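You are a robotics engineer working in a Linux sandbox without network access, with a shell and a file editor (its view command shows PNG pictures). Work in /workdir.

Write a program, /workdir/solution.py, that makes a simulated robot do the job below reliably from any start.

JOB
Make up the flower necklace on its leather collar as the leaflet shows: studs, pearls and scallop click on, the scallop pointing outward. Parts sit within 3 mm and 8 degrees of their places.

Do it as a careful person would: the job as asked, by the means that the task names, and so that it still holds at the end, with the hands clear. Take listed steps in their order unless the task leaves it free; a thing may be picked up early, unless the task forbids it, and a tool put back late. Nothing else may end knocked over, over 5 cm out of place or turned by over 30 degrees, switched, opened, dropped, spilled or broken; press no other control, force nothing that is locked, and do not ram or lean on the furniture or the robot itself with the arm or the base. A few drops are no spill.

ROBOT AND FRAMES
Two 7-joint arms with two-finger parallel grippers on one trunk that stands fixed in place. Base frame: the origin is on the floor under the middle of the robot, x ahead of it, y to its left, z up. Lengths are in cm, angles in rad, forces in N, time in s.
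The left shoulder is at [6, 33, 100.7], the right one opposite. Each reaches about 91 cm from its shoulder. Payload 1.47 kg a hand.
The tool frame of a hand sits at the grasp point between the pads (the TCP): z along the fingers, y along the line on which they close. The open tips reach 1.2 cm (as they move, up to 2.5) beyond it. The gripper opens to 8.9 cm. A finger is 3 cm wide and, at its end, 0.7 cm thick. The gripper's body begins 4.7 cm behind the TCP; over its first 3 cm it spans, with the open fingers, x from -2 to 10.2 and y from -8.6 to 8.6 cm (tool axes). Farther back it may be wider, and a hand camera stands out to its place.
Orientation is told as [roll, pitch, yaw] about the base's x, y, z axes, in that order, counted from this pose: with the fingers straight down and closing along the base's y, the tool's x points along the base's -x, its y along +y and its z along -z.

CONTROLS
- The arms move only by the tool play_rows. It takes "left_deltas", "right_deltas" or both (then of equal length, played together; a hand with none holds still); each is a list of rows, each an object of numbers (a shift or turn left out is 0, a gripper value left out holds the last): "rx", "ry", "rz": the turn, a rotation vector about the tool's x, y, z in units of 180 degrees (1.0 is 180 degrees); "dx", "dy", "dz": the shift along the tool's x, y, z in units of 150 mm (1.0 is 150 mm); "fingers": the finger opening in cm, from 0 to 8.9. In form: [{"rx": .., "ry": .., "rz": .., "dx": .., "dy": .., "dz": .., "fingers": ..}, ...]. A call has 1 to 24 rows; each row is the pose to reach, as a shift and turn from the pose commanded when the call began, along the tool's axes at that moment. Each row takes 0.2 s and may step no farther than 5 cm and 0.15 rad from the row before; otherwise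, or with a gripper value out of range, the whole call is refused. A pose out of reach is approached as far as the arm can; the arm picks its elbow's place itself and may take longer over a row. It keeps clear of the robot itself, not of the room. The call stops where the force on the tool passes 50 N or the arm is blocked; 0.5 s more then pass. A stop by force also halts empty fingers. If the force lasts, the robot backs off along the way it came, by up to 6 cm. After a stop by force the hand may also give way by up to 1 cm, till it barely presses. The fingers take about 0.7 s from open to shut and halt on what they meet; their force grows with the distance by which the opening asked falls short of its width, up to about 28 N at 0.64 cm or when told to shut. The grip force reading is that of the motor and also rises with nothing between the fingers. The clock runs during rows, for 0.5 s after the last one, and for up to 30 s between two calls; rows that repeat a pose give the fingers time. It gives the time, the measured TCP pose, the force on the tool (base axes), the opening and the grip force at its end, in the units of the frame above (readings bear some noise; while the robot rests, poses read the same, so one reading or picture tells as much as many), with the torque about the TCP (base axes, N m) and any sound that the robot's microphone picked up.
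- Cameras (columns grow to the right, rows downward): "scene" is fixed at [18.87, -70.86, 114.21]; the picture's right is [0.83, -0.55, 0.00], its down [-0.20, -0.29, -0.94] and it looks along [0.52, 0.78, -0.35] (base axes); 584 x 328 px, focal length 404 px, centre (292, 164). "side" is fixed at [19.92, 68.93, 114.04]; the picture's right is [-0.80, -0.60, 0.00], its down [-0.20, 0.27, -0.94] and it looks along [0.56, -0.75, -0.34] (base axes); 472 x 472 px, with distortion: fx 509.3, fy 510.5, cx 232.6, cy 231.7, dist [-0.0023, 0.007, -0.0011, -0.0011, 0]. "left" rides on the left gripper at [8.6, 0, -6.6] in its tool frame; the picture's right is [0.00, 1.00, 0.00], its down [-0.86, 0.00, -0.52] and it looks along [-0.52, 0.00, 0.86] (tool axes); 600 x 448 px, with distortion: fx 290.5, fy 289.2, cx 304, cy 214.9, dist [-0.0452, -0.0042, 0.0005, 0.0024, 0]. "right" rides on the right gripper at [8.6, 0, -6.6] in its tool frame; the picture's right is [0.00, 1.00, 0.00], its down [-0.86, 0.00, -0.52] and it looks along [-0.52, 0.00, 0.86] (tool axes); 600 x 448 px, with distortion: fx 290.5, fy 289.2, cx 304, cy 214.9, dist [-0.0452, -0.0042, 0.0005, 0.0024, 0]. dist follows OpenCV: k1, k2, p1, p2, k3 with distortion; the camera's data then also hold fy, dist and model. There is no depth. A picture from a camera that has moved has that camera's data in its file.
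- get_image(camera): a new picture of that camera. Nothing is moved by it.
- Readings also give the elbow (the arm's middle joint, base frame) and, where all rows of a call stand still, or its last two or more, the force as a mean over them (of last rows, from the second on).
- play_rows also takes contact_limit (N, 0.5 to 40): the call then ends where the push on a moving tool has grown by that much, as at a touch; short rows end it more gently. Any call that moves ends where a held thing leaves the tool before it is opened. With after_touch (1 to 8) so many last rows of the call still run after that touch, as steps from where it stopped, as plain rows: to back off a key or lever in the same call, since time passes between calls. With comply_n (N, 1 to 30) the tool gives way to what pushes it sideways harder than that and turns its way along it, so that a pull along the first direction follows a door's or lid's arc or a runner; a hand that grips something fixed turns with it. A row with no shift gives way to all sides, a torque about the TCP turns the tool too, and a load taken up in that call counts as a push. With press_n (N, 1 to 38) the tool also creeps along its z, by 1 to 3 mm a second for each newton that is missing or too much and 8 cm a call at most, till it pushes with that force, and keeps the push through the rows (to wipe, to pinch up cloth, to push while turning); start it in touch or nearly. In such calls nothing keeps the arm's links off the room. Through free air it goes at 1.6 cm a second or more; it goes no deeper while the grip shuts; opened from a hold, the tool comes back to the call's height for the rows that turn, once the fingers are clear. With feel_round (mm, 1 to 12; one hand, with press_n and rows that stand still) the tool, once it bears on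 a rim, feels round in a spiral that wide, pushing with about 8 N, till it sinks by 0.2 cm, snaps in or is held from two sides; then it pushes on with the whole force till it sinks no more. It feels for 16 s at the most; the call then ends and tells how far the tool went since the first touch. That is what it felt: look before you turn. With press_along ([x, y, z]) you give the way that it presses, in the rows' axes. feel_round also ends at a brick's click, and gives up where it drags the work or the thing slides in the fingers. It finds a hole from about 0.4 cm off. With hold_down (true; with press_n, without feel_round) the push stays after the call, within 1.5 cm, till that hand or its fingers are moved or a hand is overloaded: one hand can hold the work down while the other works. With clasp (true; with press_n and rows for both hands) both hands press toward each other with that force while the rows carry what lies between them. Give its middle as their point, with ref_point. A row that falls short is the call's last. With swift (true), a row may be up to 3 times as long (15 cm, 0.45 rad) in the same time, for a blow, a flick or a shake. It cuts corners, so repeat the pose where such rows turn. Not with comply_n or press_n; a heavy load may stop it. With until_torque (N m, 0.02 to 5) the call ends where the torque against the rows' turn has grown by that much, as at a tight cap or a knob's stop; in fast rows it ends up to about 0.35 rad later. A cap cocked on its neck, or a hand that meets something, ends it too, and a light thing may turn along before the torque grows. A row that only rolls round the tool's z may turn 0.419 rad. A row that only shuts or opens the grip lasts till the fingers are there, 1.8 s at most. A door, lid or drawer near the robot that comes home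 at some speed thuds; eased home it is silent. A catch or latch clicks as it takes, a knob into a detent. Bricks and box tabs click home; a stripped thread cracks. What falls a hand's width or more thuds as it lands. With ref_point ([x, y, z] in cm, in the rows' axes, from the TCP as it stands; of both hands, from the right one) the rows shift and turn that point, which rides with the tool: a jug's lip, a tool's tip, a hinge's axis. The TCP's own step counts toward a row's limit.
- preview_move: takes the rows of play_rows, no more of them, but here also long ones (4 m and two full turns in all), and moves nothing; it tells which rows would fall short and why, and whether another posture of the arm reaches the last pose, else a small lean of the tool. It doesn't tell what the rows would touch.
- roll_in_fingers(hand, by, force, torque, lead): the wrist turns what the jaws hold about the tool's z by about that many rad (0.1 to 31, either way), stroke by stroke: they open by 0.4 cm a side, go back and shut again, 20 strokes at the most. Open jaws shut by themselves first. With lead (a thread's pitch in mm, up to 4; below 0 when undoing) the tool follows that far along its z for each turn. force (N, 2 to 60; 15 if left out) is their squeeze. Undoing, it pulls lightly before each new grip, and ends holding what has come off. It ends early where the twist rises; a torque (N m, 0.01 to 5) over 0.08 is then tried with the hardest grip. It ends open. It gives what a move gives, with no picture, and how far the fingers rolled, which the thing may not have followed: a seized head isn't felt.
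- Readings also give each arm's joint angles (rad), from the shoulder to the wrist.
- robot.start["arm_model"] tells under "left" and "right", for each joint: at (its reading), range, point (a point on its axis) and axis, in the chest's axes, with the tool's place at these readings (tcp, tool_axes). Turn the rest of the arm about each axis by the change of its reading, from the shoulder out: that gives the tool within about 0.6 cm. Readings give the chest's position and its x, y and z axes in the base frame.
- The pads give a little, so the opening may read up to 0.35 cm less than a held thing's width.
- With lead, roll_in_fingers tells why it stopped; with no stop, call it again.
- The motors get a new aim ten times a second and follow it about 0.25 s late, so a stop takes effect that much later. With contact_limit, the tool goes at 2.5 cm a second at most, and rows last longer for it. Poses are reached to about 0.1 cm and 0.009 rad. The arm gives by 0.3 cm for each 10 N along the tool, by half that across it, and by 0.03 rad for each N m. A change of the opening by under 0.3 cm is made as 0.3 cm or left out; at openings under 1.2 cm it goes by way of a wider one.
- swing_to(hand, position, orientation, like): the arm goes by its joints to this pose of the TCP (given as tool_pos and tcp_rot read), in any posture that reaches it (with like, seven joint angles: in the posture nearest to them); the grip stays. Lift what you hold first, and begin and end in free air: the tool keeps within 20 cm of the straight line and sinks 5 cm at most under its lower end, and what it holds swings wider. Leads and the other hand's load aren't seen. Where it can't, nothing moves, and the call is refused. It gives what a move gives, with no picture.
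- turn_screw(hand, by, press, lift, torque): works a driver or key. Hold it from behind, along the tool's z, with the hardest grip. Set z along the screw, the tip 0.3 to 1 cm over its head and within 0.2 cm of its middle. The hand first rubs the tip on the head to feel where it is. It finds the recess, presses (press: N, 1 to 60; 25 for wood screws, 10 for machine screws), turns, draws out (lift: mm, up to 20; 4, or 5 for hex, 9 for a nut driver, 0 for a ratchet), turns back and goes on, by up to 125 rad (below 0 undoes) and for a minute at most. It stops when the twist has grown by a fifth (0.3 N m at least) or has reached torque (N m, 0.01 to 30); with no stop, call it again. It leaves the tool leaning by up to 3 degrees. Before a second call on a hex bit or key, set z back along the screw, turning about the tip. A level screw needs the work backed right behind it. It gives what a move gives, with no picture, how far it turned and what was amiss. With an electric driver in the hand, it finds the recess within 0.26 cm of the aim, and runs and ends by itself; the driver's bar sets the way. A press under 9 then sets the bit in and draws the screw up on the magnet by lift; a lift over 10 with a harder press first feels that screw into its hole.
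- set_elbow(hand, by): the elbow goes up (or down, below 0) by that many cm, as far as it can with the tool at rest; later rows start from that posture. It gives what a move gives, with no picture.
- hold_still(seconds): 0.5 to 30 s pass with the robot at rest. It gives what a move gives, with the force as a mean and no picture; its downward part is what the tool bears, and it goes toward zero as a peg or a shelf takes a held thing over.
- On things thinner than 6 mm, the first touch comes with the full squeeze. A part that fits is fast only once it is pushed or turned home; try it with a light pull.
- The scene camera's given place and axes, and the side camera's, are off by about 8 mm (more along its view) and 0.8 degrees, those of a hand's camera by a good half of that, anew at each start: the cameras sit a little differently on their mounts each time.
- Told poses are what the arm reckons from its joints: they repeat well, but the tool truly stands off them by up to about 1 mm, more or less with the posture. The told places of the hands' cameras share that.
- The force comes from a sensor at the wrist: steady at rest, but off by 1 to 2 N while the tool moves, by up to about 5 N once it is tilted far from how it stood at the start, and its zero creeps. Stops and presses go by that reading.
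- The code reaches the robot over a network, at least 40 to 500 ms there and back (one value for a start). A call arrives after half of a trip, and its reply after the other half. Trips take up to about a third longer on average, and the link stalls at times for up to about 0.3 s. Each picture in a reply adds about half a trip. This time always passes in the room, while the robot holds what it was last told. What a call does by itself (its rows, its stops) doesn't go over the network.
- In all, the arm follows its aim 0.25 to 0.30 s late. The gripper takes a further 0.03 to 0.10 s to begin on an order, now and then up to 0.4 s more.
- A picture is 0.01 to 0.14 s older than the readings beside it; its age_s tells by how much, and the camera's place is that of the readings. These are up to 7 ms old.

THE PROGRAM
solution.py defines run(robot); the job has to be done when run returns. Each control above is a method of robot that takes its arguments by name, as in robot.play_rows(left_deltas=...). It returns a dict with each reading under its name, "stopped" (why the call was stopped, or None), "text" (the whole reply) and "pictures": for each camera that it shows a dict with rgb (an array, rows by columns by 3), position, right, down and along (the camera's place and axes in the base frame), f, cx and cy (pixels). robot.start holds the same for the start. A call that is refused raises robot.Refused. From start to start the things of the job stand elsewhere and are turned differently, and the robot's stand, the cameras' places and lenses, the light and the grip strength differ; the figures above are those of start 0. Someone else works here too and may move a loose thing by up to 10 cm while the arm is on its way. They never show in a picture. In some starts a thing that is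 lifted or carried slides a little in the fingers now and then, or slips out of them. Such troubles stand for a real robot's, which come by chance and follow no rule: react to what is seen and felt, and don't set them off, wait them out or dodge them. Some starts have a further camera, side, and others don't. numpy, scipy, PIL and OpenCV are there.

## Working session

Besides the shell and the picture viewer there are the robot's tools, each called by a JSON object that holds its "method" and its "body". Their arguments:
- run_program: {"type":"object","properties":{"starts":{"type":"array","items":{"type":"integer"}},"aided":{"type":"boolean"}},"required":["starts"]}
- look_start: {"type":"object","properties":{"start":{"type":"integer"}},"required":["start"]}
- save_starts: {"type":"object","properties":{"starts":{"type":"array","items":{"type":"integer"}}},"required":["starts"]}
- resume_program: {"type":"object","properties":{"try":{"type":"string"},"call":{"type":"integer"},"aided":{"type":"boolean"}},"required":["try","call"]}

Start 0 reads:
clock: 0.0
left_tool_pos: [42.94, 17.33, 103.05]
left_tcp_rot: [0.0, -0.002, 0.0]
left_wrist_force: [0.0, 0.0, 0.0]
left_ft_torque: [0.0, 0.0, 0.0]
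left_grip_width: 8.89
left_grip_force: 0.0
left_joint angles: [0.686, -0.272, -0.253, 2.129, -0.072, 1.276, -2.679]
left_elbow: [4.5, 35.9, 130.31]
right_tool_pos: [44.48, -12.75, 103.87]
right_tcp_rot: [0.0, 0.0, -0.002]
right_wrist_force: [0.0, 0.0, 0.0]
right_ft_torque: [0.0, 0.0, 0.0]
right_grip_width: 8.89
right_grip_force: 0.1
right_joint angles: [0.82, -0.157, -0.311, 1.997, -0.049, 1.295, -2.615]
right_elbow: [7.4, -33.79, 130.38]
chest position: [0.01, 0.01, 100.71]
chest axes: [[1.0, -0.0004, 0.0], [0.0004, 1.0, 0.0], [0.0, 0.0, 1.0]]
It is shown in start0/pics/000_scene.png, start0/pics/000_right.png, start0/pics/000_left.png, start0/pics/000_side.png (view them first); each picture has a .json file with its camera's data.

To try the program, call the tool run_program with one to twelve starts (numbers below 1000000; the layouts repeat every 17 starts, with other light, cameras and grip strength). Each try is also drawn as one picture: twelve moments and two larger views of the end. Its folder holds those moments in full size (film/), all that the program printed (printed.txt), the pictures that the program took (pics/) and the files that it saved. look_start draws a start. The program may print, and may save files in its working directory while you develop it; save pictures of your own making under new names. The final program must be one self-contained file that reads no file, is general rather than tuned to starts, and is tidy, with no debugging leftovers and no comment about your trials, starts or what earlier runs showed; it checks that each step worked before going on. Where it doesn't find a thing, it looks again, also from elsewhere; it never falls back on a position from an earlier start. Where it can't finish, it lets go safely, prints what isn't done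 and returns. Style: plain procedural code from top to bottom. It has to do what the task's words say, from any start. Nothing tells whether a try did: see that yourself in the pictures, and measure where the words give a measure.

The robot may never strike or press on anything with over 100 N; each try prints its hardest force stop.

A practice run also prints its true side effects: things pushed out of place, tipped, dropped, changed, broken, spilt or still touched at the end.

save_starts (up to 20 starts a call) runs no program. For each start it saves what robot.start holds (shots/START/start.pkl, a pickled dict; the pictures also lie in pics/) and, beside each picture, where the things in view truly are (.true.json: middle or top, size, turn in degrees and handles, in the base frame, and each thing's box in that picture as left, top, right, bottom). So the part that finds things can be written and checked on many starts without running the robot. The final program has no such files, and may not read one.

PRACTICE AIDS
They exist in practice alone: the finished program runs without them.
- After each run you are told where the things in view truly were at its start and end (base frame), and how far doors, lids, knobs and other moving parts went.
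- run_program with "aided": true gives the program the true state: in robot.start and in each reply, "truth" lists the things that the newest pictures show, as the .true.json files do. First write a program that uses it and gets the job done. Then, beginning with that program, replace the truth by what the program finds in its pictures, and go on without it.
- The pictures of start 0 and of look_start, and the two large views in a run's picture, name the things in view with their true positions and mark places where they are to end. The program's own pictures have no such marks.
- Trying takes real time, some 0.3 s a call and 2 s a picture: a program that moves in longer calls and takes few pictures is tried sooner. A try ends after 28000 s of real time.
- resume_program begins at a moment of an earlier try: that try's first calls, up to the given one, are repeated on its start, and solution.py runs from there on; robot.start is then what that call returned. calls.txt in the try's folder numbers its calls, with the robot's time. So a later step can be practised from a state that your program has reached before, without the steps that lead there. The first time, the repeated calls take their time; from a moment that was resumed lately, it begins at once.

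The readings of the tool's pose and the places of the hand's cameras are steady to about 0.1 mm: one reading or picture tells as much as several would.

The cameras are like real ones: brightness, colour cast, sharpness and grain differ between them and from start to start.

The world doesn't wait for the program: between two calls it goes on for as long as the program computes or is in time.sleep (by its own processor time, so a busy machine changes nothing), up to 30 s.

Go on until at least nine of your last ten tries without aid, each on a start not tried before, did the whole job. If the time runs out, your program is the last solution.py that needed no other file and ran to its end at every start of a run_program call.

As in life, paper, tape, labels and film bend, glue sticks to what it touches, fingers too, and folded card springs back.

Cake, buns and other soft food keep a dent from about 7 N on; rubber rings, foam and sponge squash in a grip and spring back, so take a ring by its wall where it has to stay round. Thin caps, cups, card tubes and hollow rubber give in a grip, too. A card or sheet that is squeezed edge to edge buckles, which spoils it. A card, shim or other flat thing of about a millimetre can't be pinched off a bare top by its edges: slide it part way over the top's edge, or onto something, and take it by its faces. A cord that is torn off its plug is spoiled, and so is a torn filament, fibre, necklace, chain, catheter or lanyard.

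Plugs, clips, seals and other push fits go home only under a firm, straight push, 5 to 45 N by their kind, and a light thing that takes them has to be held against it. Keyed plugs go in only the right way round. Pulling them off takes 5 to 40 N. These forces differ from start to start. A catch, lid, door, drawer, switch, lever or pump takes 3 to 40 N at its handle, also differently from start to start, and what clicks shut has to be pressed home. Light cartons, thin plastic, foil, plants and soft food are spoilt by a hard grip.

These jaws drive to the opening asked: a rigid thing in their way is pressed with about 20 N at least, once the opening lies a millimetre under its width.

```bash
cd /workdir; ls -laR . | head -50; for f in start0/pics/*.json; do echo $f; cat $f; echo; done; nproc; free -g; python3 -c "import cv2, scipy, numpy; print(cv2.__version__, scipy.__version__, numpy.__version__)"
```

```text
.:
total 16
drwxr-xr-x  4 agent agent 4096 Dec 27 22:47 .
drwxr-xr-x 22 root  root  4096 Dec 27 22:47 ..
drwxr-xr-x  2 agent agent 4096 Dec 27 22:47 pics
drwxr-xr-x  3 agent agent 4096 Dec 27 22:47 start0

./pics:
total 8
drwxr-xr-x 2 agent agent 4096 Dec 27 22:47 .
drwxr-xr-x 4 agent agent 4096 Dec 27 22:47 ..

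./start0:
total 12
drwxr-xr-x 3 agent agent 4096 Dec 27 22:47 .
drwxr-xr-x 4 agent agent 4096 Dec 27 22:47 ..
drwxr-xr-x 2 agent agent 4096 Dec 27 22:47 pics

./start0/pics:
total 1380
drwxr-xr-x 2 agent agent   4096 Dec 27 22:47 .
drwxr-xr-x 3 agent agent   4096 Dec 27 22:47 ..
-rw-r--r-- 1 agent agent    269 Jan  1  1970 000_left.json
-rw-r--r-- 1 agent agent 352724 Jan  1  1970 000_left.png
-rw-r--r-- 1 agent agent    272 Jan  1  1970 000_right.json
-rw-r--r-- 1 agent agent 352716 Jan  1  1970 000_right.png
-rw-r--r-- 1 agent agent    194 Jan  1  1970 000_scene.json
-rw-r--r-- 1 agent agent 301803 Jan  1  1970 000_scene.png
-rw-r--r-- 1 agent agent    274 Jan  1  1970 000_side.json
-rw-r--r-- 1 agent agent 370111 Jan  1  1970 000_side.png
start0/pics/000_left.json
{"position": [34.3, 17.44, 109.73], "right": [0.0012, 1.0, 0.0021], "down": [0.855, -0.0021, 0.5187], "along": [0.5187, 0.0011, -0.855], "f": 290.5, "cx": 304.0, "cy": 214.9, "fy": 289.2, "dist": [-0.0452, -0.0042, 0.0005, 0.0024, 0], "model": "radial", "age_s": 0.024}
start0/pics/000_right.json
{"position": [35.82, -12.7, 110.47], "right": [0.0011, 1.0, 0.0022], "down": [0.8555, -0.0021, 0.5179], "along": [0.5179, 0.0014, -0.8555], "f": 290.5, "cx": 304.0, "cy": 214.9, "fy": 289.2, "dist": [-0.0452, -0.0042, 0.0005, 0.0024, 0], "model": "radial", "age_s": 0.043}
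start0/pics/000_scene.json
{"position": [18.87, -70.86, 114.21], "right": [0.832, -0.5548, 0.0], "down": [-0.1967, -0.295, -0.935], "along": [0.5187, 0.7779, -0.3546], "f": 404.2, "cx": 292.0, "cy": 164.0, "age_s": 0.026}
start0/pics/000_side.json
{"position": [19.92, 68.93, 114.04], "right": [-0.803, -0.596, 0.0], "down": [-0.2035, 0.2741, -0.9399], "along": [0.5602, -0.7548, -0.3414], "f": 509.3, "cx": 232.6, "cy": 231.7, "fy": 510.5, "dist": [-0.0023, 0.007, -0.0011, -0.0011, 0], "model": "radial", "age_s": 0.025}
2
               total        used        free      shared  buff/cache   available
Mem:               3           0           3           0           0           3
Swap:              0           0           0
4.12.0 1.16.1 2.3.5
```

View /workdir/start0/pics/000_scene.png

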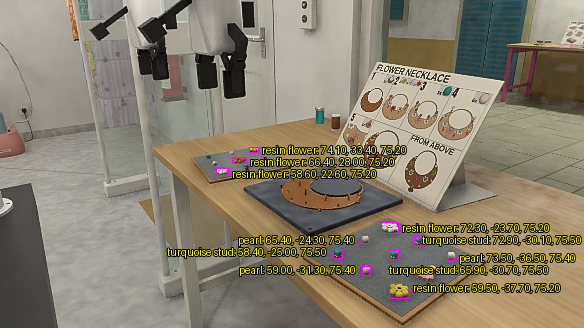

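View /workdir/start0/pics/000_right.png

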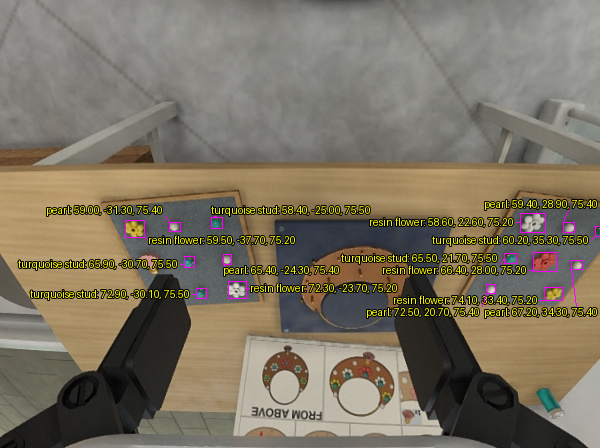

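View /workdir/start0/pics/000_left.png

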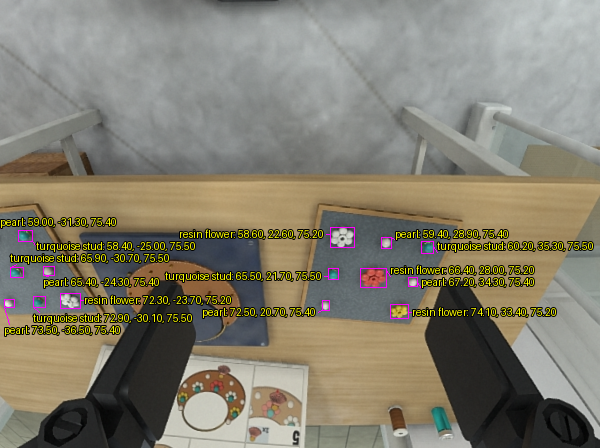

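View /workdir/start0/pics/000_side.png

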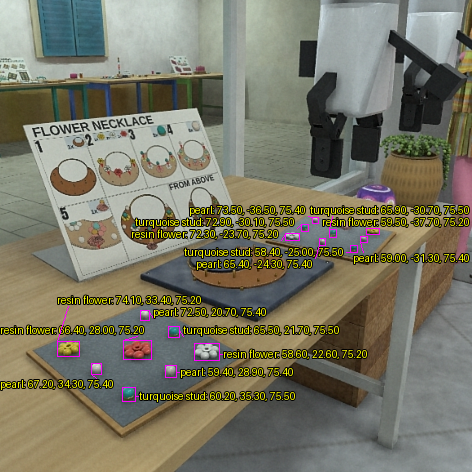

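{"method": "save_starts", "body": {"starts": [0,1,2,3,4,5,6,7,8,9,10,11,12,13,14,15,16]}}

```text
shots/0: start.pkl, pics/000_scene.true.json, pics/000_right.true.json, pics/000_left.true.json, pics/000_side.true.json
shots/1: start.pkl, pics/000_scene.true.json, pics/000_right.true.json, pics/000_left.true.json, pics/000_side.true.json
shots/2: start.pkl, pics/000_scene.true.json, pics/000_right.true.json, pics/000_left.true.json, pics/000_side.true.json
shots/3: start.pkl, pics/000_scene.true.json, pics/000_right.true.json, pics/000_left.true.json, pics/000_side.true.json
shots/4: start.pkl, pics/000_scene.true.json, pics/000_right.true.json, pics/000_left.true.json, pics/000_side.true.json
shots/5: start.pkl, pics/000_scene.true.json, pics/000_right.true.json, pics/000_left.true.json, pics/000_side.true.json
shots/6: start.pkl, pics/000_scene.true.json, pics/000_right.true.json, pics/000_left.true.json, pics/000_side.true.json
shots/7: start.pkl, pics/000_scene.true.json, pics/000_right.true.json, pics/000_left.true.json, pics/000_side.true.json
shots/8: start.pkl, pics/000_scene.true.json, pics/000_right.true.json, pics/000_left.true.json, pics/000_side.true.json
shots/9: start.pkl, pics/000_scene.true.json, pics/000_right.true.json, pics/000_left.true.json, pics/000_side.true.json
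shots/10: start.pkl, pics/000_scene.true.json, pics/000_right.true.json, pics/000_left.true.json, pics/000_side.true.json
shots/11: start.pkl, pics/000_scene.true.json, pics/000_right.true.json, pics/000_left.true.json, pics/000_side.true.json
shots/12: start.pkl, pics/000_scene.true.json, pics/000_right.true.json, pics/000_left.true.json, pics/000_side.true.json
shots/13: start.pkl, pics/000_scene.true.json, pics/000_right.true.json, pics/000_left.true.json, pics/000_side.true.json
shots/14: start.pkl, pics/000_scene.true.json, pics/000_right.true.json, pics/000_left.true.json, pics/000_side.true.json
shots/15: start.pkl, pics/000_scene.true.json, pics/000_right.true.json, pics/000_left.true.json, pics/000_side.true.json
shots/16: start.pkl, pics/000_scene.true.json, pics/000_right.true.json, pics/000_left.true.json, pics/000_side.true.json
```

{"method": "look_start", "body": {"start": 1}}

```text
clock: 0.0
left_tool_pos: [34.27, 61.37, 109.42]
left_tcp_rot: [0.0, 0.0, 0.0]
left_wrist_force: [0.0, 0.0, 0.0]
left_ft_torque: [0.0, 0.0, 0.0]
left_grip_width: 8.89
left_grip_force: 0.1
left_joint angles: [-0.946, -0.264, 0.134, 1.948, 0.035, 1.456, 2.321]
left_elbow: [5.1, 30.51, 130.31]
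right_tool_pos: [56.77, -24.58, 99.4]
right_tcp_rot: [0.0, 0.0, 0.0]
right_wrist_force: [0.0, 0.0, 0.0]
right_ft_torque: [0.0, 0.0, 0.0]
right_grip_width: 8.89
right_grip_force: 0.0
right_joint angles: [-1.031, 0.654, 1.539, 1.761, -0.667, 1.401, -2.51]
right_elbow: [19.7, -45.69, 123.8]
chest position: [-0.0, 0.0, 100.7]
chest axes: [[1.0, -0.0004, 0.0], [0.0004, 1.0, 0.0], [0.0, 0.0, 1.0]]
pictures: runs/002_start1/pics/000_scene.png, runs/002_start1/pics/000_right.png, runs/002_start1/pics/000_left.png, runs/002_start1/pics/000_side.png
```

```bash
cd /workdir; ls shots/0 shots/0/pics; cat shots/0/pics/000_right.true.json; echo; python3 -c "
import pickle
s=pickle.load(open('shots/0/start.pkl','rb'))
for k,v in s.items():
    if k=='pictures':
        for c,p in v.items(): print(c,{a:(b if a!='rgb' else b.shape) for a,b in p.items()})
    else: print(k,repr(v))
"
```

```text
shots/0:
pics
start.pkl

shots/0/pics:
000_left.json
000_left.png
000_left.true.json
000_right.json
000_right.png
000_right.true.json
000_scene.json
000_scene.png
000_scene.true.json
000_side.json
000_side.png
000_side.true.json
{"time_s": 0.0, "things": [{"name": "resin flower", "centre": [66.4, 28.0, 75.2], "size": [4.0, 4.0, 0.9], "yaw": -97.0, "tilt": 0, "foot_top_z": [74.8, 75.7], "box": [533, 252, 556, 271]}, {"name": "resin flower", "centre": [72.3, -23.7, 75.2], "size": [3.4, 3.4, 0.9], "yaw": -68.0, "tilt": 0, "foot_top_z": [74.8, 75.7], "box": [228, 281, 246, 298]}, {"name": "resin flower", "centre": [58.6, 22.6, 75.2], "size": [3.4, 3.4, 0.9], "yaw": -63.0, "tilt": 0, "foot_top_z": [74.8, 75.7], "box": [520, 213, 545, 232]}, {"name": "resin flower", "centre": [74.1, 33.4, 75.2], "size": [3.0, 3.0, 0.9], "yaw": -46.0, "tilt": 0, "foot_top_z": [74.8, 75.7], "box": [544, 287, 562, 300]},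 {"name": "resin flower", "centre": [59.5, -37.7, 75.2], "size": [3.0, 3.0, 0.9], "yaw": -17.0, "tilt": 0, "foot_top_z": [74.8, 75.7], "box": [125, 220, 144, 237]}, {"name": "turquoise stud", "centre": [60.2, 35.3, 75.5], "size": [1.4, 1.4, 1.3], "yaw": -97.0, "tilt": 0, "foot_top_z": [74.8, 76.1], "box": [595, 226, 608, 236]}, {"name": "turquoise stud", "centre": [65.5, 21.7, 75.5], "size": [1.4, 1.4, 1.3], "yaw": -97.0, "tilt": 0, "foot_top_z": [74.8, 76.1], "box": [504, 253, 516, 263]}, {"name": "turquoise stud", "centre": [58.4, -25.0, 75.5], "size": [1.4, 1.4, 1.3], "yaw": -85.0, "tilt": 0, "foot_top_z": [74.8, 76.1], "box": [211, 217, 222, 228]}, {"name": "turquoise stud", "centre": [65.9, -30.7, 75.5], "size": [1.4, 1.4, 1.3], "yaw": -85.0, "tilt": 0, "foot_top_z": [74.8, 76.1], "box": [184, 256, 194, 267]}, {"name": "turquoise stud", "centre": [72.9, -30.1, 75.5], "size": [1.4, 1.4, 1.3], "yaw": -85.0, "tilt": 0, "foot_top_z": [74.8, 76.1], "box": [196, 288, 206, 298]}, {"name": "pearl", "centre": [59.4, 28.9, 75.4], "size": [1.4, 1.4, 1.3], "yaw": -97.0, "tilt": 0, "foot_top_z": [74.8, 76.1], "box": [563, 222, 574, 232]}, {"name": "pearl", "centre": [67.2, 34.3, 75.4], "size": [1.4, 1.4, 1.3], "yaw": -97.0, "tilt": 0, "foot_top_z": [74.8, 76.1], "box": [571, 260, 582, 269]}, {"name": "pearl", "centre": [72.5, 20.7, 75.4], "size": [1.4, 1.4, 1.3], "yaw": -97.0, "tilt": 0, "foot_top_z": [74.8, 76.1], "box": [486, 284, 495, 293]}, {"name": "pearl", "centre": [59.0, -31.3, 75.4], "size": [1.4, 1.4, 1.3], "yaw": -85.0, "tilt": 0, "foot_top_z": [74.8, 76.1], "box": [169, 222, 180, 231]}, {"name": "pearl", "centre": [65.4, -24.3, 75.4], "size": [1.4, 1.4, 1.3], "yaw": -85.0, "tilt": 0, "foot_top_z": [74.8, 76.1], "box": [223, 254, 231, 264]}, {"name": "pearl", "centre":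 [73.5, -36.5, 75.4], "size": [1.4, 1.4, 1.3], "yaw": -85.0, "tilt": 0, "foot_top_z": [74.8, 76.1]}]}
stopped None
text 'clock: 0.0\nleft_tool_pos: [42.94, 17.33, 103.05]\nleft_tcp_rot: [0.0, -0.002, 0.0]\nleft_wrist_force: [0.0, 0.0, 0.0]\nleft_ft_torque: [0.0, 0.0, 0.0]\nleft_grip_width: 8.89\nleft_grip_force: 0.0\nleft_joint angles: [0.686, -0.272, -0.253, 2.129, -0.072, 1.276, -2.679]\nleft_elbow: [4.5, 35.9, 130.31]\nright_tool_pos: [44.48, -12.75, 103.87]\nright_tcp_rot: [0.0, 0.0, -0.002]\nright_wrist_force: [0.0, 0.0, 0.0]\nright_ft_torque: [0.0, 0.0, 0.0]\nright_grip_width: 8.89\nright_grip_force: 0.1\nright_joint angles: [0.82, -0.157, -0.311, 1.997, -0.049, 1.295, -2.615]\nright_elbow: [7.4, -33.79, 130.38]\nchest position: [0.01, 0.01, 100.71]\nchest axes: [[1.0, -0.0004, 0.0], [0.0004, 1.0, 0.0], [0.0, 0.0, 1.0]]'
clock 0.0
left_tool_pos [42.94, 17.33, 103.05]
left_tcp_rot [0.0, -0.002, 0.0]
left_wrist_force [0.0, 0.0, 0.0]
left_ft_torque [0.0, 0.0, 0.0]
left_grip_width 8.89
left_grip_force 0.0
left_joint angles [0.686, -0.272, -0.253, 2.129, -0.072, 1.276, -2.679]
left_elbow [4.5, 35.9, 130.31]
right_tool_pos [44.48, -12.75, 103.87]
right_tcp_rot [0.0, 0.0, -0.002]
right_wrist_force [0.0, 0.0, 0.0]
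right_ft_torque [0.0, 0.0, 0.0]
right_grip_width 8.89
right_grip_force 0.1
right_joint angles [0.82, -0.157, -0.311, 1.997, -0.049, 1.295, -2.615]
right_elbow [7.4, -33.79, 130.38]
chest position [0.01, 0.01, 100.71]
chest axes [[1.0, -0.0004, 0.0], [0.0004, 1.0, 0.0], [0.0, 0.0, 1.0]]
scene {'position': array([ 18.87, -70.86, 114.21]), 'right': array([ 0.832 , -0.5548,  0.    ]), 'down': array([-0.1967, -0.295 , -0.935 ]), 'along': array([ 0.5187,  0.7779, -0.3546]), 'f': 404.2, 'cx': 292.0, 'cy': 164.0, 'age_s': 0.026, 'rgb': (328, 584, 3)}
right {'position': array([ 35.82, -12.7 , 110.47]), 'right': array([0.0011, 1.    , 0.0022]), 'down': array([ 0.8555, -0.0021,  0.5179]), 'along': array([ 0.5179,  0.0014, -0.8555]), 'f': 290.5, 'cx': 304.0, 'cy': 214.9, 'fy': 289.2, 'dist': array([-0.0452, -0.0042,  0.0005,  0.0024,  0.    ]), 'model': 'radial', 'age_s': 0.043, 'rgb': (448, 600, 3)}
left {'position': array([ 34.3 ,  17.44, 109.73]), 'right': array([0.0012, 1.    , 0.0021]), 'down': array([ 0.855 , -0.0021,  0.5187]), 'along': array([ 0.5187,  0.0011, -0.855 ]), 'f': 290.5, 'cx': 304.0, 'cy': 214.9, 'fy': 289.2, 'dist': array([-0.0452, -0.0042,  0.0005,  0.0024,  0.    ]), 'model': 'radial', 'age_s': 0.024, 'rgb': (448, 600, 3)}
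side {'position': array([ 19.92,  68.93, 114.04]), 'right': array([-0.803, -0.596,  0.   ]), 'down': array([-0.2035,  0.2741, -0.9399]), 'along': array([ 0.5602, -0.7548, -0.3414]), 'f': 509.3, 'cx': 232.6, 'cy': 231.7, 'fy': 510.5, 'dist': array([-0.0023,  0.007 , -0.0011, -0.0011,  0.    ]), 'model': 'radial', 'age_s': 0.025, 'rgb': (472, 472, 3)}
arm_model {'left': {'at': [0.68644, -0.27192, -0.25272, 2.12965, -0.07121, 1.27566, -2.67856], 'range': [[-3.05433, 3.05433], [-2.02458, 2.05949], [-3.05433, 3.05433], [-0.05236, 3.15905], [-3.05433, 3.05433], [-1.65806, 3.10669], [-3.05433, 3.05433]], 'point': [[6.0, 33.0, 0.0], [6.0, 33.0, 0.0], [-0.09, 37.99, 28.22], [4.53, 35.9, 29.59], [36.11, 20.74, 27.05], [36.11, 20.74, 27.05], [42.92, 17.35, 17.35]], 'axis': [[0.0, 0.0, -1.0], [0.6337, 0.7736, 0.0], [0.2078, -0.1702, -0.9633], [0.4273, 0.9016, -0.0671], [-0.8562, 0.4274, 0.2903], [0.4469, 0.8946, 0.0009], [-0.001, -0.0005, 1.0]], 'slides': [False, False, False, False, False, False, False], 'tcp': [42.93, 17.36, 2.37], 'tool_axes': [[-1.0, 0.0002, -0.001], [0.0002, 1.0, 0.0005], [0.001, 0.0005, -1.0]]}, 'right': {'at': [0.81943, -0.15743, -0.31015, 1.99666, -0.04957, 1.29486, -2.61468], 'range': [[-3.05433, 3.05433], [-2.02458, 2.05949], [-3.05433, 3.05433], [-0.05236, 3.15905], [-3.05433, 3.05433], [-1.65806, 3.10669], [-3.05433, 3.05433]], 'point': [[6.0, -33.0, 0.0], [6.0, -33.0, 0.0], [2.86, -36.36, 28.94], [7.4, -33.84, 29.72], [37.91, -16.56, 27.85], [37.91, -16.56, 27.85], [44.49, -12.73, 18.16]], 'axis': [[0.0, 0.0, 1.0], [-0.7308, 0.6826, 0.0], [-0.1071, -0.1146, 0.9876], [-0.4902, 0.8703, 0.0479], [0.832, 0.4836, -0.272], [-0.5025, 0.8646, 0.0002], [0.0003, 0.0004, -1.0]], 'slides': [False, False, False, False, False, False, False], 'tcp': [44.49, -12.73, 3.18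], 'tool_axes': [[-1.0, 0.0005, -0.0003], [0.0005, 1.0, 0.0004], [0.0003, 0.0004, -1.0]]}}
```

```bash
cd /workdir; mkdir -p w; python3 -c "
import pickle,cv2,numpy as np
ims=[]
for i in range(17):
    s=pickle.load(open(f'shots/{i}/start.pkl','rb'))
    print(i,list(s['pictures']),s['left_tool_pos'],s['right_tool_pos'],s['left_tcp_rot'],s['right_tcp_rot'],s['chest position'],s['pictures']['scene']['rgb'].shape,s['pictures']['left']['rgb'].shape, s['pictures']['left']['f'],s['pictures']['scene']['position'])
    ims.append(cv2.resize(s['pictures']['scene']['rgb'][...,::-1],(584,328)))
ims.append(ims[0]*0)
cv2.imwrite('w/a.png',np.vstack([np.hstack(ims[i*3:i*3+3]) for i in range(3)]))
cv2.imwrite('w/b.png',np.vstack([np.hstack(ims[i*3:i*3+3]) for i in range(3,6)]))
"
```

```text
0 ['scene', 'right', 'left', 'side'] [42.94, 17.33, 103.05] [44.48, -12.75, 103.87] [0.0, -0.002, 0.0] [0.0, 0.0, -0.002] [0.01, 0.01, 100.71] (328, 584, 3) (448, 600, 3) 290.5 [ 18.87 -70.86 114.21]
1 ['scene', 'right', 'left', 'side'] [34.27, 61.37, 109.42] [56.77, -24.58, 99.4] [0.0, 0.0, 0.0] [0.0, 0.0, 0.0] [-0.0, 0.0, 100.7] (328, 584, 3) (448, 600, 3) 290.5 [ 44.1  -96.02 110.83]
2 ['scene', 'right', 'left', 'side'] [42.25, 19.08, 108.38] [44.23, -13.65, 104.51] [0.0, 0.0, 0.002] [0.002, -0.002, 0.002] [0.0, -0.0, 100.7] (328, 584, 3) (448, 600, 3) 290.5 [  4.03 -56.13 119.97]
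3 ['scene', 'right', 'left', 'side'] [41.65, 20.34, 105.35] [44.67, -67.17, 102.68] [0.0, 0.002, 0.004] [0.0, 0.0, 0.0] [0.0, 0.02, 100.68] (328, 584, 3) (448, 600, 3) 290.5 [ 47.61  78.89 113.57]
4 ['scene', 'right', 'left', 'side'] [46.81, 24.89, 102.71] [44.63, -12.11, 105.59] [0.0, 0.0, 0.0] [0.0, 0.0, 0.0] [-0.0, 0.01, 100.71] (328, 584, 3) (448, 600, 3) 290.5 [-1.0000e-02 -5.0030e+01  1.1122e+02]
5 ['scene', 'right', 'left', 'side'] [41.37, 20.69, 101.92] [43.93, -14.62, 106.17] [0.0, 0.0, -0.002] [0.0, -0.002, -0.002] [-0.02, 0.01, 100.69] (328, 584, 3) (448, 600, 3) 290.5 [ 27.98 -80.97 119.34]
6 ['scene', 'right', 'left', 'side'] [42.97, 17.17, 105.96] [43.25, -16.46, 107.42] [0.0, 0.0, -0.001] [0.0, -0.002, 0.002] [0.01, -0.0, 100.7] (328, 584, 3) (448, 600, 3) 290.5 [ 39.35 -72.19 134.02]
7 ['scene', 'right', 'left', 'side'] [34.65, 60.95, 100.35] [43.97, -14.34, 103.54] [-0.003, 0.0, 0.002] [0.0, 0.0, -0.002] [-0.0, -0.01, 100.72] (328, 584, 3) (448, 600, 3) 290.5 [ 33.96 -86.07 128.02]
8 ['scene', 'right', 'left', 'side'] [40.18, 22.92, 109.41] [51.57, -20.06, 99.34] [0.0, 0.0, -0.002] [0.0, -0.002, -0.002] [0.02, -0.0, 100.69] (328, 584, 3) (448, 600, 3) 290.5 [  5.93 -63.96 113.42]
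9 ['scene', 'right', 'left', 'side'] [42.19, 19.02, 107.26] [43.48, -15.89, 105.46] [0.004, 0.002, 0.0] [0.0, -0.002, -0.002] [-0.0, -0.01, 100.69] (328, 584, 3) (448, 600, 3) 290.5 [ 16.89 -72.64 108.17]
10 ['scene', 'right', 'left', 'side'] [40.86, 21.76, 107.43] [44.88, -66.85, 101.13] [0.002, 0.001, 0.0] [0.002, 0.002, 0.0] [0.01, -0.0, 100.7] (328, 584, 3) (448, 600, 3) 290.5 [-11.18 -77.13 109.61]
11 ['scene', 'right', 'left', 'side'] [41.89, 19.64, 101.83] [44.24, -13.52, 102.35] [0.0, 0.0, -0.002] [0.0, 0.0, 0.0] [0.01, 0.0, 100.69] (328, 584, 3) (448, 600, 3) 290.5 [ 44.14 -82.4  125.54]
12 ['scene', 'right', 'left', 'side'] [43.13, 16.7, 105.29] [44.68, -67.14, 104.11] [0.0, 0.002, -0.002] [0.0, 0.0, 0.0] [-0.0, 0.01, 100.71] (328, 584, 3) (448, 600, 3) 290.5 [ 18.14  67.25 117.76]
13 ['scene', 'right', 'left', 'side'] [41.73, 19.92, 104.46] [37.71, -10.51, 108.22] [-0.002, -0.002, -0.002] [0.0, 0.0, 0.0] [0.01, 0.01, 100.71] (328, 584, 3) (448, 600, 3) 290.5 [ 67.91 -87.68 117.09]
14 ['scene', 'right', 'left', 'side'] [42.87, 17.46, 106.37] [44.62, -67.22, 103.45] [-0.001, 0.0, 0.0] [0.002, -0.002, 0.002] [-0.01, -0.01, 100.71] (328, 584, 3) (448, 600, 3) 290.5 [108.42 -88.46 147.4 ]
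15 ['scene', 'right', 'left', 'side'] [39.16, 24.63, 106.78] [43.09, -16.87, 105.74] [0.004, 0.002, 0.0] [0.0, -0.002, 0.0] [0.01, -0.0, 100.7] (328, 584, 3) (448, 600, 3) 290.5 [ 50.31 -89.16 116.18]
16 ['scene', 'right', 'left', 'side'] [42.23, 18.92, 105.63] [43.82, -14.99, 105.32] [0.0, 0.0, -0.002] [0.0, -0.002, -0.002] [0.0, 0.01, 100.7] (328, 584, 3) (448, 600, 3) 290.5 [ 61.41  75.34 135.49]
```

View /workdir/w/a.png

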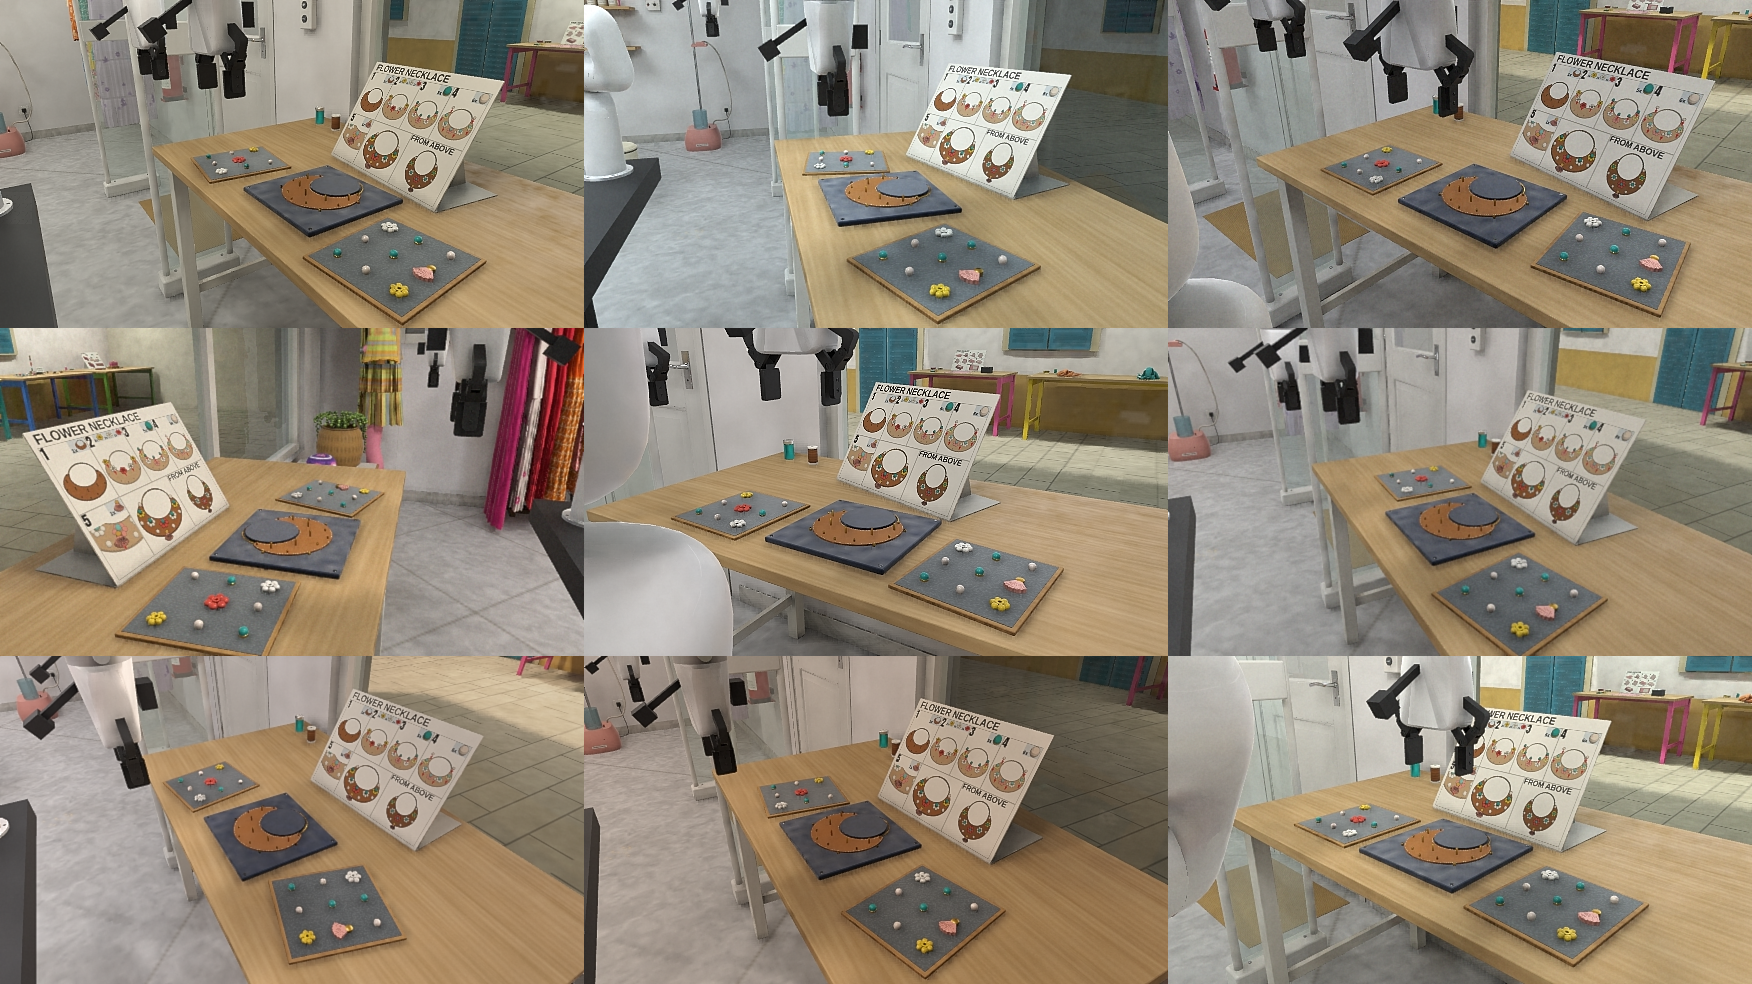

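View /workdir/w/b.png

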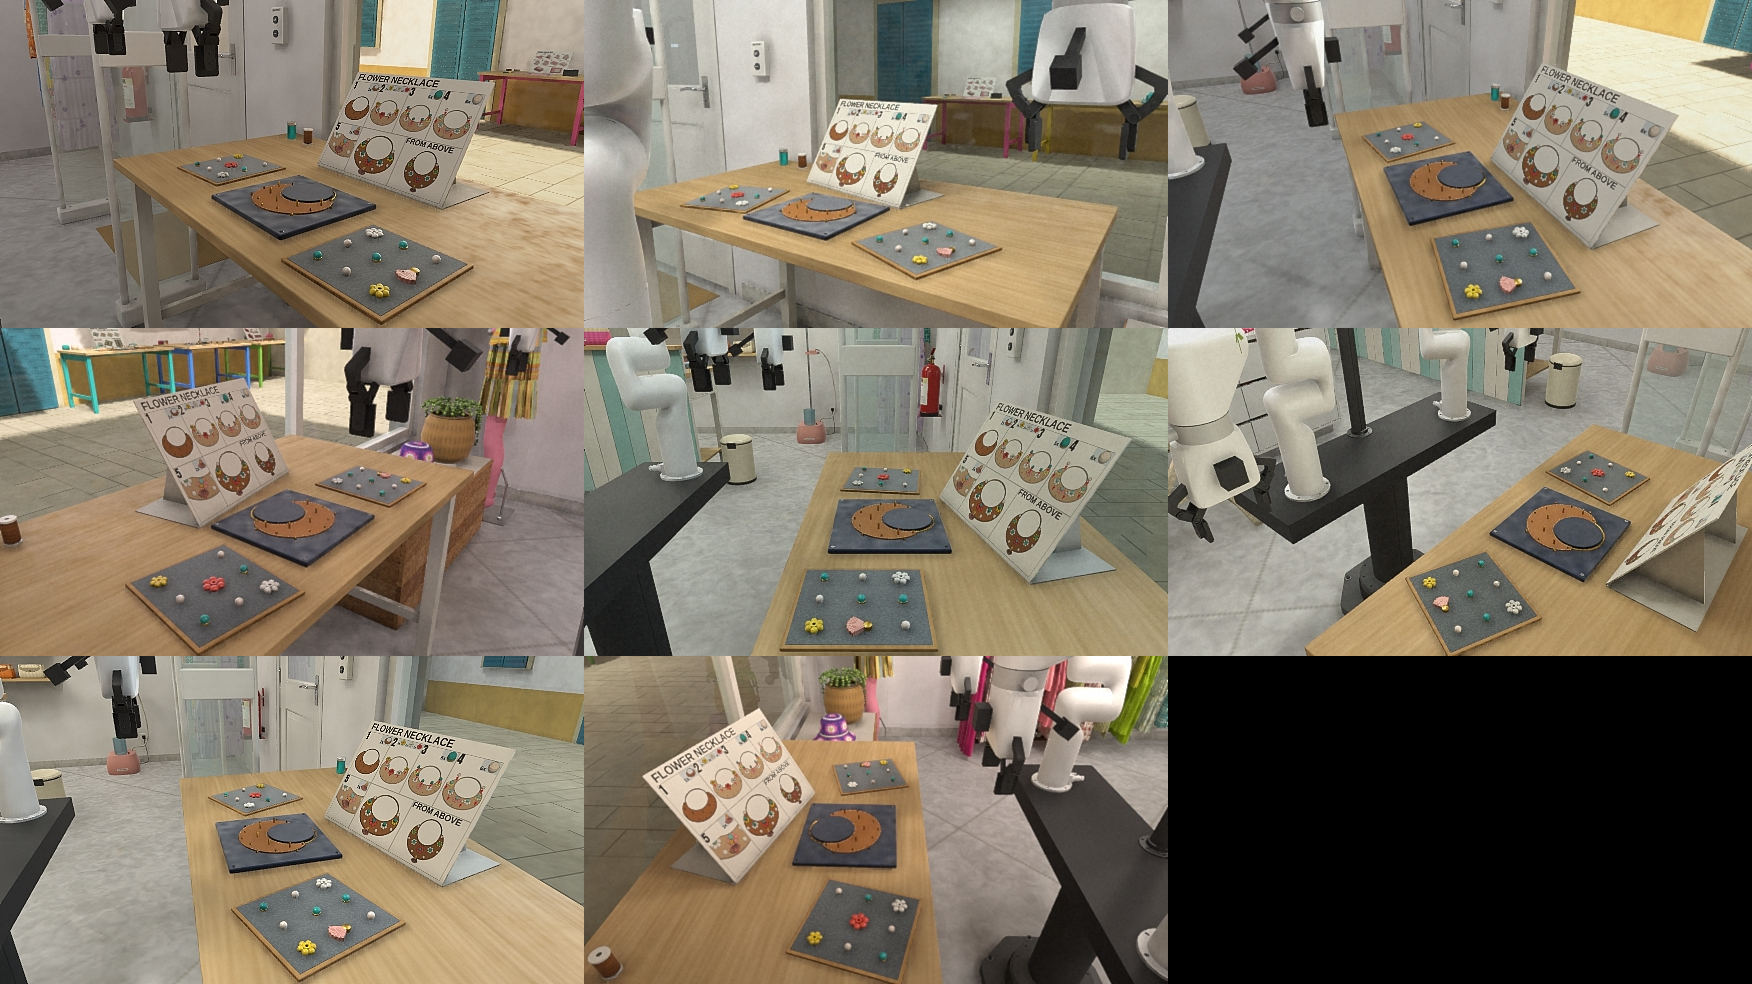

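```bash
cd /workdir; python3 -c "
import json,glob
for i in range(17):
    T={}
    for f in glob.glob(f'shots/{i}/pics/*.true.json'):
        for t in json.load(open(f))['things']:
            T[(t['name'],tuple(t['centre']))]=t
    print(i,len(T), '; '.join(f\"{t['name'].split()[-1]}{t['size'][0]} {t['centre'][0]:.0f},{t['centre'][1]:.0f}\" for k,t in sorted(T.items())), list(T.values())[0]['foot_top_z'])
    ex=[t for t in T.values() if t['name'] not in('resin flower','pearl','turquoise stud')]
    if ex: print('   ',ex)
"
```

```text
0 16 pearl1.4 59,-31; pearl1.4 59,29; pearl1.4 65,-24; pearl1.4 67,34; pearl1.4 72,21; pearl1.4 74,-36; flower3.4 59,23; flower3.0 60,-38; flower4.0 66,28; flower3.4 72,-24; flower3.0 74,33; stud1.4 58,-25; stud1.4 60,35; stud1.4 66,22; stud1.4 66,-31; stud1.4 73,-30 [74.8, 75.7]
1 16 pearl1.4 62,27; pearl1.4 66,-38; pearl1.4 70,-29; pearl1.4 70,32; pearl1.4 74,18; pearl1.4 81,-38; flower3.4 61,20; flower3.0 68,-44; flower4.0 69,25; flower3.4 76,-26; flower3.0 77,30; stud1.4 63,-32; stud1.4 63,33; stud1.4 68,19; stud1.4 72,-35; stud1.4 78,-32 [74.8, 75.7]
2 16 pearl1.4 62,28; pearl1.4 64,-34; pearl1.4 68,34; pearl1.4 70,-27; pearl1.4 76,21; pearl1.4 78,-39; flower3.4 62,21; flower3.0 64,-40; flower4.0 68,28; flower3.0 76,34; flower3.4 77,-26; stud1.4 62,34; stud1.4 63,-28; stud1.4 69,21; stud1.4 71,-33; stud1.4 78,-32 [74.8, 75.7]
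3 16 pearl1.4 62,-30; pearl1.4 69,24; pearl1.4 71,-26; pearl1.4 74,-41; pearl1.4 76,31; pearl1.4 83,18; flower3.0 61,-37; flower3.4 69,18; flower4.0 76,24; flower3.4 78,-28; flower3.0 83,31; stud1.4 64,-24; stud1.4 69,31; stud1.4 69,-32; stud1.4 76,-34; stud1.4 76,18 [74.8, 75.7]
4 16 pearl1.4 59,-30; pearl1.4 61,26; pearl1.4 66,-24; pearl1.4 68,32; pearl1.4 72,-38; pearl1.4 74,19; flower3.0 58,-36; flower3.4 60,20; flower4.0 68,26; flower3.4 74,-25; flower3.0 75,32; stud1.4 60,-24; stud1.4 61,32; stud1.4 66,-31; stud1.4 68,19; stud1.4 73,-32 [74.8, 75.7]
5 16 pearl1.4 61,-34; pearl1.4 66,-26; pearl1.4 69,27; pearl1.4 76,-38; pearl1.4 76,33; pearl1.4 83,20; flower3.0 62,-40; flower3.4 69,20; flower3.4 73,-25; flower4.0 76,27; flower3.0 83,33; stud1.4 60,-28; stud1.4 68,-33; stud1.4 69,33; stud1.4 74,-31; stud1.4 76,20 [74.8, 75.7]
6 16 pearl1.4 60,26; pearl1.4 65,-30; pearl1.4 66,34; pearl1.4 74,-26; pearl1.4 75,22; pearl1.4 77,-40; flower3.4 61,20; flower3.0 63,-36; flower4.0 67,27; flower3.0 72,35; flower3.4 80,-28; stud1.4 59,32; stud1.4 67,-24; stud1.4 68,21; stud1.4 72,-32; stud1.4 78,-34 [74.8, 75.7]
7 16 pearl1.4 63,25; pearl1.4 65,-37; pearl1.4 70,-29; pearl1.4 71,31; pearl1.4 76,17; pearl1.4 80,-40; flower3.4 62,19; flower3.0 67,-43; flower4.0 70,24; flower3.4 77,-27; flower3.0 78,30; stud1.4 64,-31; stud1.4 64,32; stud1.4 69,18; stud1.4 72,-35; stud1.4 79,-34 [74.8, 75.7]
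8 16 pearl1.4 60,-32; pearl1.4 62,25; pearl1.4 67,-26; pearl1.4 69,31; pearl1.4 73,-39; pearl1.4 76,18; flower3.0 60,-38; flower3.4 62,18; flower4.0 69,25; flower3.4 74,-26; flower3.0 76,31; stud1.4 60,-25; stud1.4 62,31; stud1.4 67,-32; stud1.4 69,18; stud1.4 74,-33 [74.8, 75.7]
9 16 pearl1.4 59,-33; pearl1.4 66,-26; pearl1.4 67,28; pearl1.4 73,-39; pearl1.4 74,35; pearl1.4 82,23; flower3.0 59,-39; flower3.4 68,22; flower3.4 73,-26; flower4.0 74,29; flower3.0 81,36; stud1.4 59,-26; stud1.4 66,-33; stud1.4 67,34; stud1.4 73,-32; stud1.4 75,22 [74.8, 75.7]
10 16 pearl1.4 61,-33; pearl1.4 64,24; pearl1.4 69,32; pearl1.4 70,-30; pearl1.4 72,-44; pearl1.4 79,22; flower3.0 58,-39; flower3.4 65,18; flower4.0 70,26; flower3.0 75,34; flower3.4 76,-32; stud1.4 62,31; stud1.4 63,-27; stud1.4 67,-36; stud1.4 72,20; stud1.4 74,-38 [74.8, 75.7]
11 16 pearl1.4 63,25; pearl1.4 64,-33; pearl1.4 68,33; pearl1.4 72,-28; pearl1.4 78,-41; pearl1.4 78,21; flower3.0 64,-39; flower3.4 64,19; flower4.0 70,26; flower3.0 75,34; flower3.4 79,-29; stud1.4 62,31; stud1.4 65,-27; stud1.4 71,20; stud1.4 72,-34; stud1.4 78,-35 [74.8, 75.7]
12 16 pearl1.4 60,27; pearl1.4 62,-35; pearl1.4 68,32; pearl1.4 70,-29; pearl1.4 73,18; pearl1.4 76,-42; flower3.4 59,20; flower3.0 62,-41; flower4.0 67,26; flower3.0 75,31; flower3.4 77,-29; stud1.4 61,33; stud1.4 63,-28; stud1.4 66,19; stud1.4 69,-35; stud1.4 76,-36 [74.8, 75.7]
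13 16 pearl1.4 59,-33; pearl1.4 64,28; pearl1.4 66,-27; pearl1.4 72,34; pearl1.4 73,-40; pearl1.4 77,20; flower3.0 59,-40; flower3.4 63,22; flower4.0 71,28; flower3.4 73,-27; flower3.0 79,33; stud1.4 59,-27; stud1.4 65,35; stud1.4 66,-33; stud1.4 70,21; stud1.4 73,-33 [74.8, 75.7]
14 16 pearl1.4 61,28; pearl1.4 61,-33; pearl1.4 69,33; pearl1.4 70,-30; pearl1.4 72,-44; pearl1.4 73,19; flower3.0 59,-39; flower3.4 59,22; flower4.0 68,27; flower3.0 76,32; flower3.4 77,-33; stud1.4 62,34; stud1.4 64,-27; stud1.4 66,20; stud1.4 68,-36; stud1.4 74,-39 [74.8, 75.7]
15 16 pearl1.4 64,-38; pearl1.4 67,26; pearl1.4 69,-29; pearl1.4 71,35; pearl1.4 80,-39; pearl1.4 83,26; flower3.0 66,-44; flower3.4 70,20; flower4.0 74,29; flower3.4 76,-27; flower3.0 77,38; stud1.4 62,-32; stud1.4 64,32; stud1.4 71,-36; stud1.4 76,23; stud1.4 78,-33 [74.8, 75.7]
16 16 pearl1.4 60,29; pearl1.4 61,-37; pearl1.4 66,-29; pearl1.4 68,34; pearl1.4 72,19; pearl1.4 76,-40; flower3.4 58,23; flower3.0 63,-44; flower4.0 66,27; flower3.4 73,-27; flower3.0 75,32; stud1.4 59,-31; stud1.4 61,35; stud1.4 65,21; stud1.4 68,-36; stud1.4 75,-34 [74.8, 75.7]
```

```bash
cd /workdir; cat > w/geo.py <<'E'
import numpy as np, cv2, json, pickle
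def load(path):
    c=json.load(open(path.replace('.png','.json')))
    c={k:(np.array(v,float) if isinstance(v,list) else v) for k,v in c.items()}
    c['rgb']=cv2.imread(path)[...,::-1].copy()
    return c
def KD(c):
    return np.array([[c['f'],0,c['cx']],[0,c.get('fy',c['f']),c['cy']],[0,0,1.]]), np.array(c.get('dist',np.zeros(5)),float)
def RC(c): return np.array([c['right'],c['down'],c['along']],float)
def rays(c,px):
    K,D=KD(c); n=cv2.undistortPoints(np.array(px,float).reshape(-1,1,2),K,D).reshape(-1,2)
    return np.c_[n,np.ones(len(n))]@RC(c)
def onz(c,px,z):
    d=rays(c,px); p=np.array(c['position']); return p+d*((z-p[2])/d[:,2])[:,None]
def proj(c,P):
    K,D=KD(c); q=(np.array(P,float).reshape(-1,3)-c['position'])@RC(c).T
    return cv2.projectPoints(q,np.zeros(3),np.zeros(3),K,D)[0].reshape(-1,2)
E
cd w; python3 -c "
from geo import *
c=load('../start0/pics/000_scene.png')
print(onz(c,[(333,158),(436,212),(243,187),(310,233),(402,200)],74.5))
print(rays(c,[(380,62),(505,81)]))
c=load('../start0/pics/000_right.png')
print(onz(c,[(250,336),(275,220),(281,332),(345,290)],75))
"
```

```text
[[ 89.49911642  13.75350659  74.5       ]
 [ 86.39157846 -24.36320502  74.5       ]
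 [ 58.4672837    9.80278467  74.5       ]
 [ 59.1948044  -16.58357655  74.5       ]
 [ 84.85480276 -16.38913567  74.5       ]]
[[ 0.74947536  0.73155562 -0.11865245]
 [ 0.99752756  0.54611524 -0.16260346]]
[[ 84.81073783 -23.16232348  75.        ]
 [ 58.14683825 -16.83040053  75.        ]
 [ 83.54143732 -17.08630394  75.        ]
 [ 72.30187102  -5.69713254  75.        ]]
```

```bash
cd /workdir; cat > w/mot.py <<'E'
import numpy as np, cv2, pickle
from scipy.spatial.transform import Rotation as Rot
R0 = np.diag([-1.0, 1.0, -1.0])
S = {}
def ori(roll=0, pitch=0, yaw=0):
    return Rot.from_euler('xyz', [roll, pitch, yaw]).as_matrix() @ R0
def pose(h):
    return np.array(S['r'][h + '_tool_pos'], float), ori(*S['r'][h + '_tcp_rot'])
def row(p0, Ra, p, Rb, fingers=None):
    d = Ra.T @ (np.array(p) - p0) / 15.0
    r = Rot.from_matrix(Ra.T @ Rb).as_rotvec() / np.pi
    o = dict(dx=float(d[0]), dy=float(d[1]), dz=float(d[2]), rx=float(r[0]), ry=float(r[1]), rz=float(r[2]))
    if fingers is not None: o['fingers'] = float(fingers)
    return o
def move(robot, h, p, R=None, fingers=None, step=3.0, hold=1, **kw):
    while True:
        p0, Ra = pose(h)
        Rb = Ra if R is None else R
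        rv = Rot.from_matrix(Ra.T @ Rb).as_rotvec()
        n = int(max(1, np.ceil(np.linalg.norm(np.array(p) - p0) / step), np.ceil(np.linalg.norm(rv) / 0.13)))
        m = min(n, 22)
        rows = [row(p0, Ra, p0 + (np.array(p) - p0) * i / n, Ra @ Rot.from_rotvec(rv * i / n).as_matrix(), fingers) for i in range(1, m + 1)]
        rows += [rows[-1]] * hold
        S['r'] = robot.play_rows(**{h + '_deltas': rows}, **kw)
        if m == n or S['r']['stopped']: return S['r']
def snap(robot, cam, name):
    r = robot.get_image(camera=cam)
    pickle.dump(r, open(name + '.pkl', 'wb'))
    return r['pictures'][cam]
E
cat w/mot.py > solution.py; cat >> solution.py <<'E'
def run(robot):
    S['r'] = robot.start
    r = move(robot, 'left', [40, 45, 103], ori())
    print(r['text']); print(r.keys(), list(r['pictures']))
    r = move(robot, 'right', [70, -5, 103], ori(0, -0.45, 0))
    print(r['text'])
    snap(robot, 'right', 'l0')
    # close views of the leaflet
    n = np.array([-0.85, 0, 0.53]); up = np.array([0.53, 0, 0.85])
    R = ori(0, -0.47, 0)
    k = 1
    for u, ys in ((20.5, (7, -4, -15)), (8, (-15, -4, 7))):
        for y in ys:
            tgt = np.array([87.5, y, 74.5]) + up * u
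            cam = tgt + n * 17.5
            p = cam - R @ np.array([8.6, 0, -6.6])
            r = move(robot, 'right', p, R, contact_limit=8)
            print(p, r['stopped'], r['right_tool_pos'])
            snap(robot, 'right', 'l%d' % k); k += 1
    move(robot, 'right', [68, -4, 92], ori())
    snap(robot, 'right', 'c0')
    move(robot, 'right', [68, -4, 84], ori(0,0.3,0))
    snap(robot, 'right', 'c1')
    move(robot, 'right', [66, -30, 88], ori(0,0.3,0))
    snap(robot, 'right', 't0')
    move(robot, 'right', [66, -37, 80], ori())
    r=snap(robot, 'right', 't1')
    print(robot.get_image(camera='right').keys())
E
```

```text
(no output)
```

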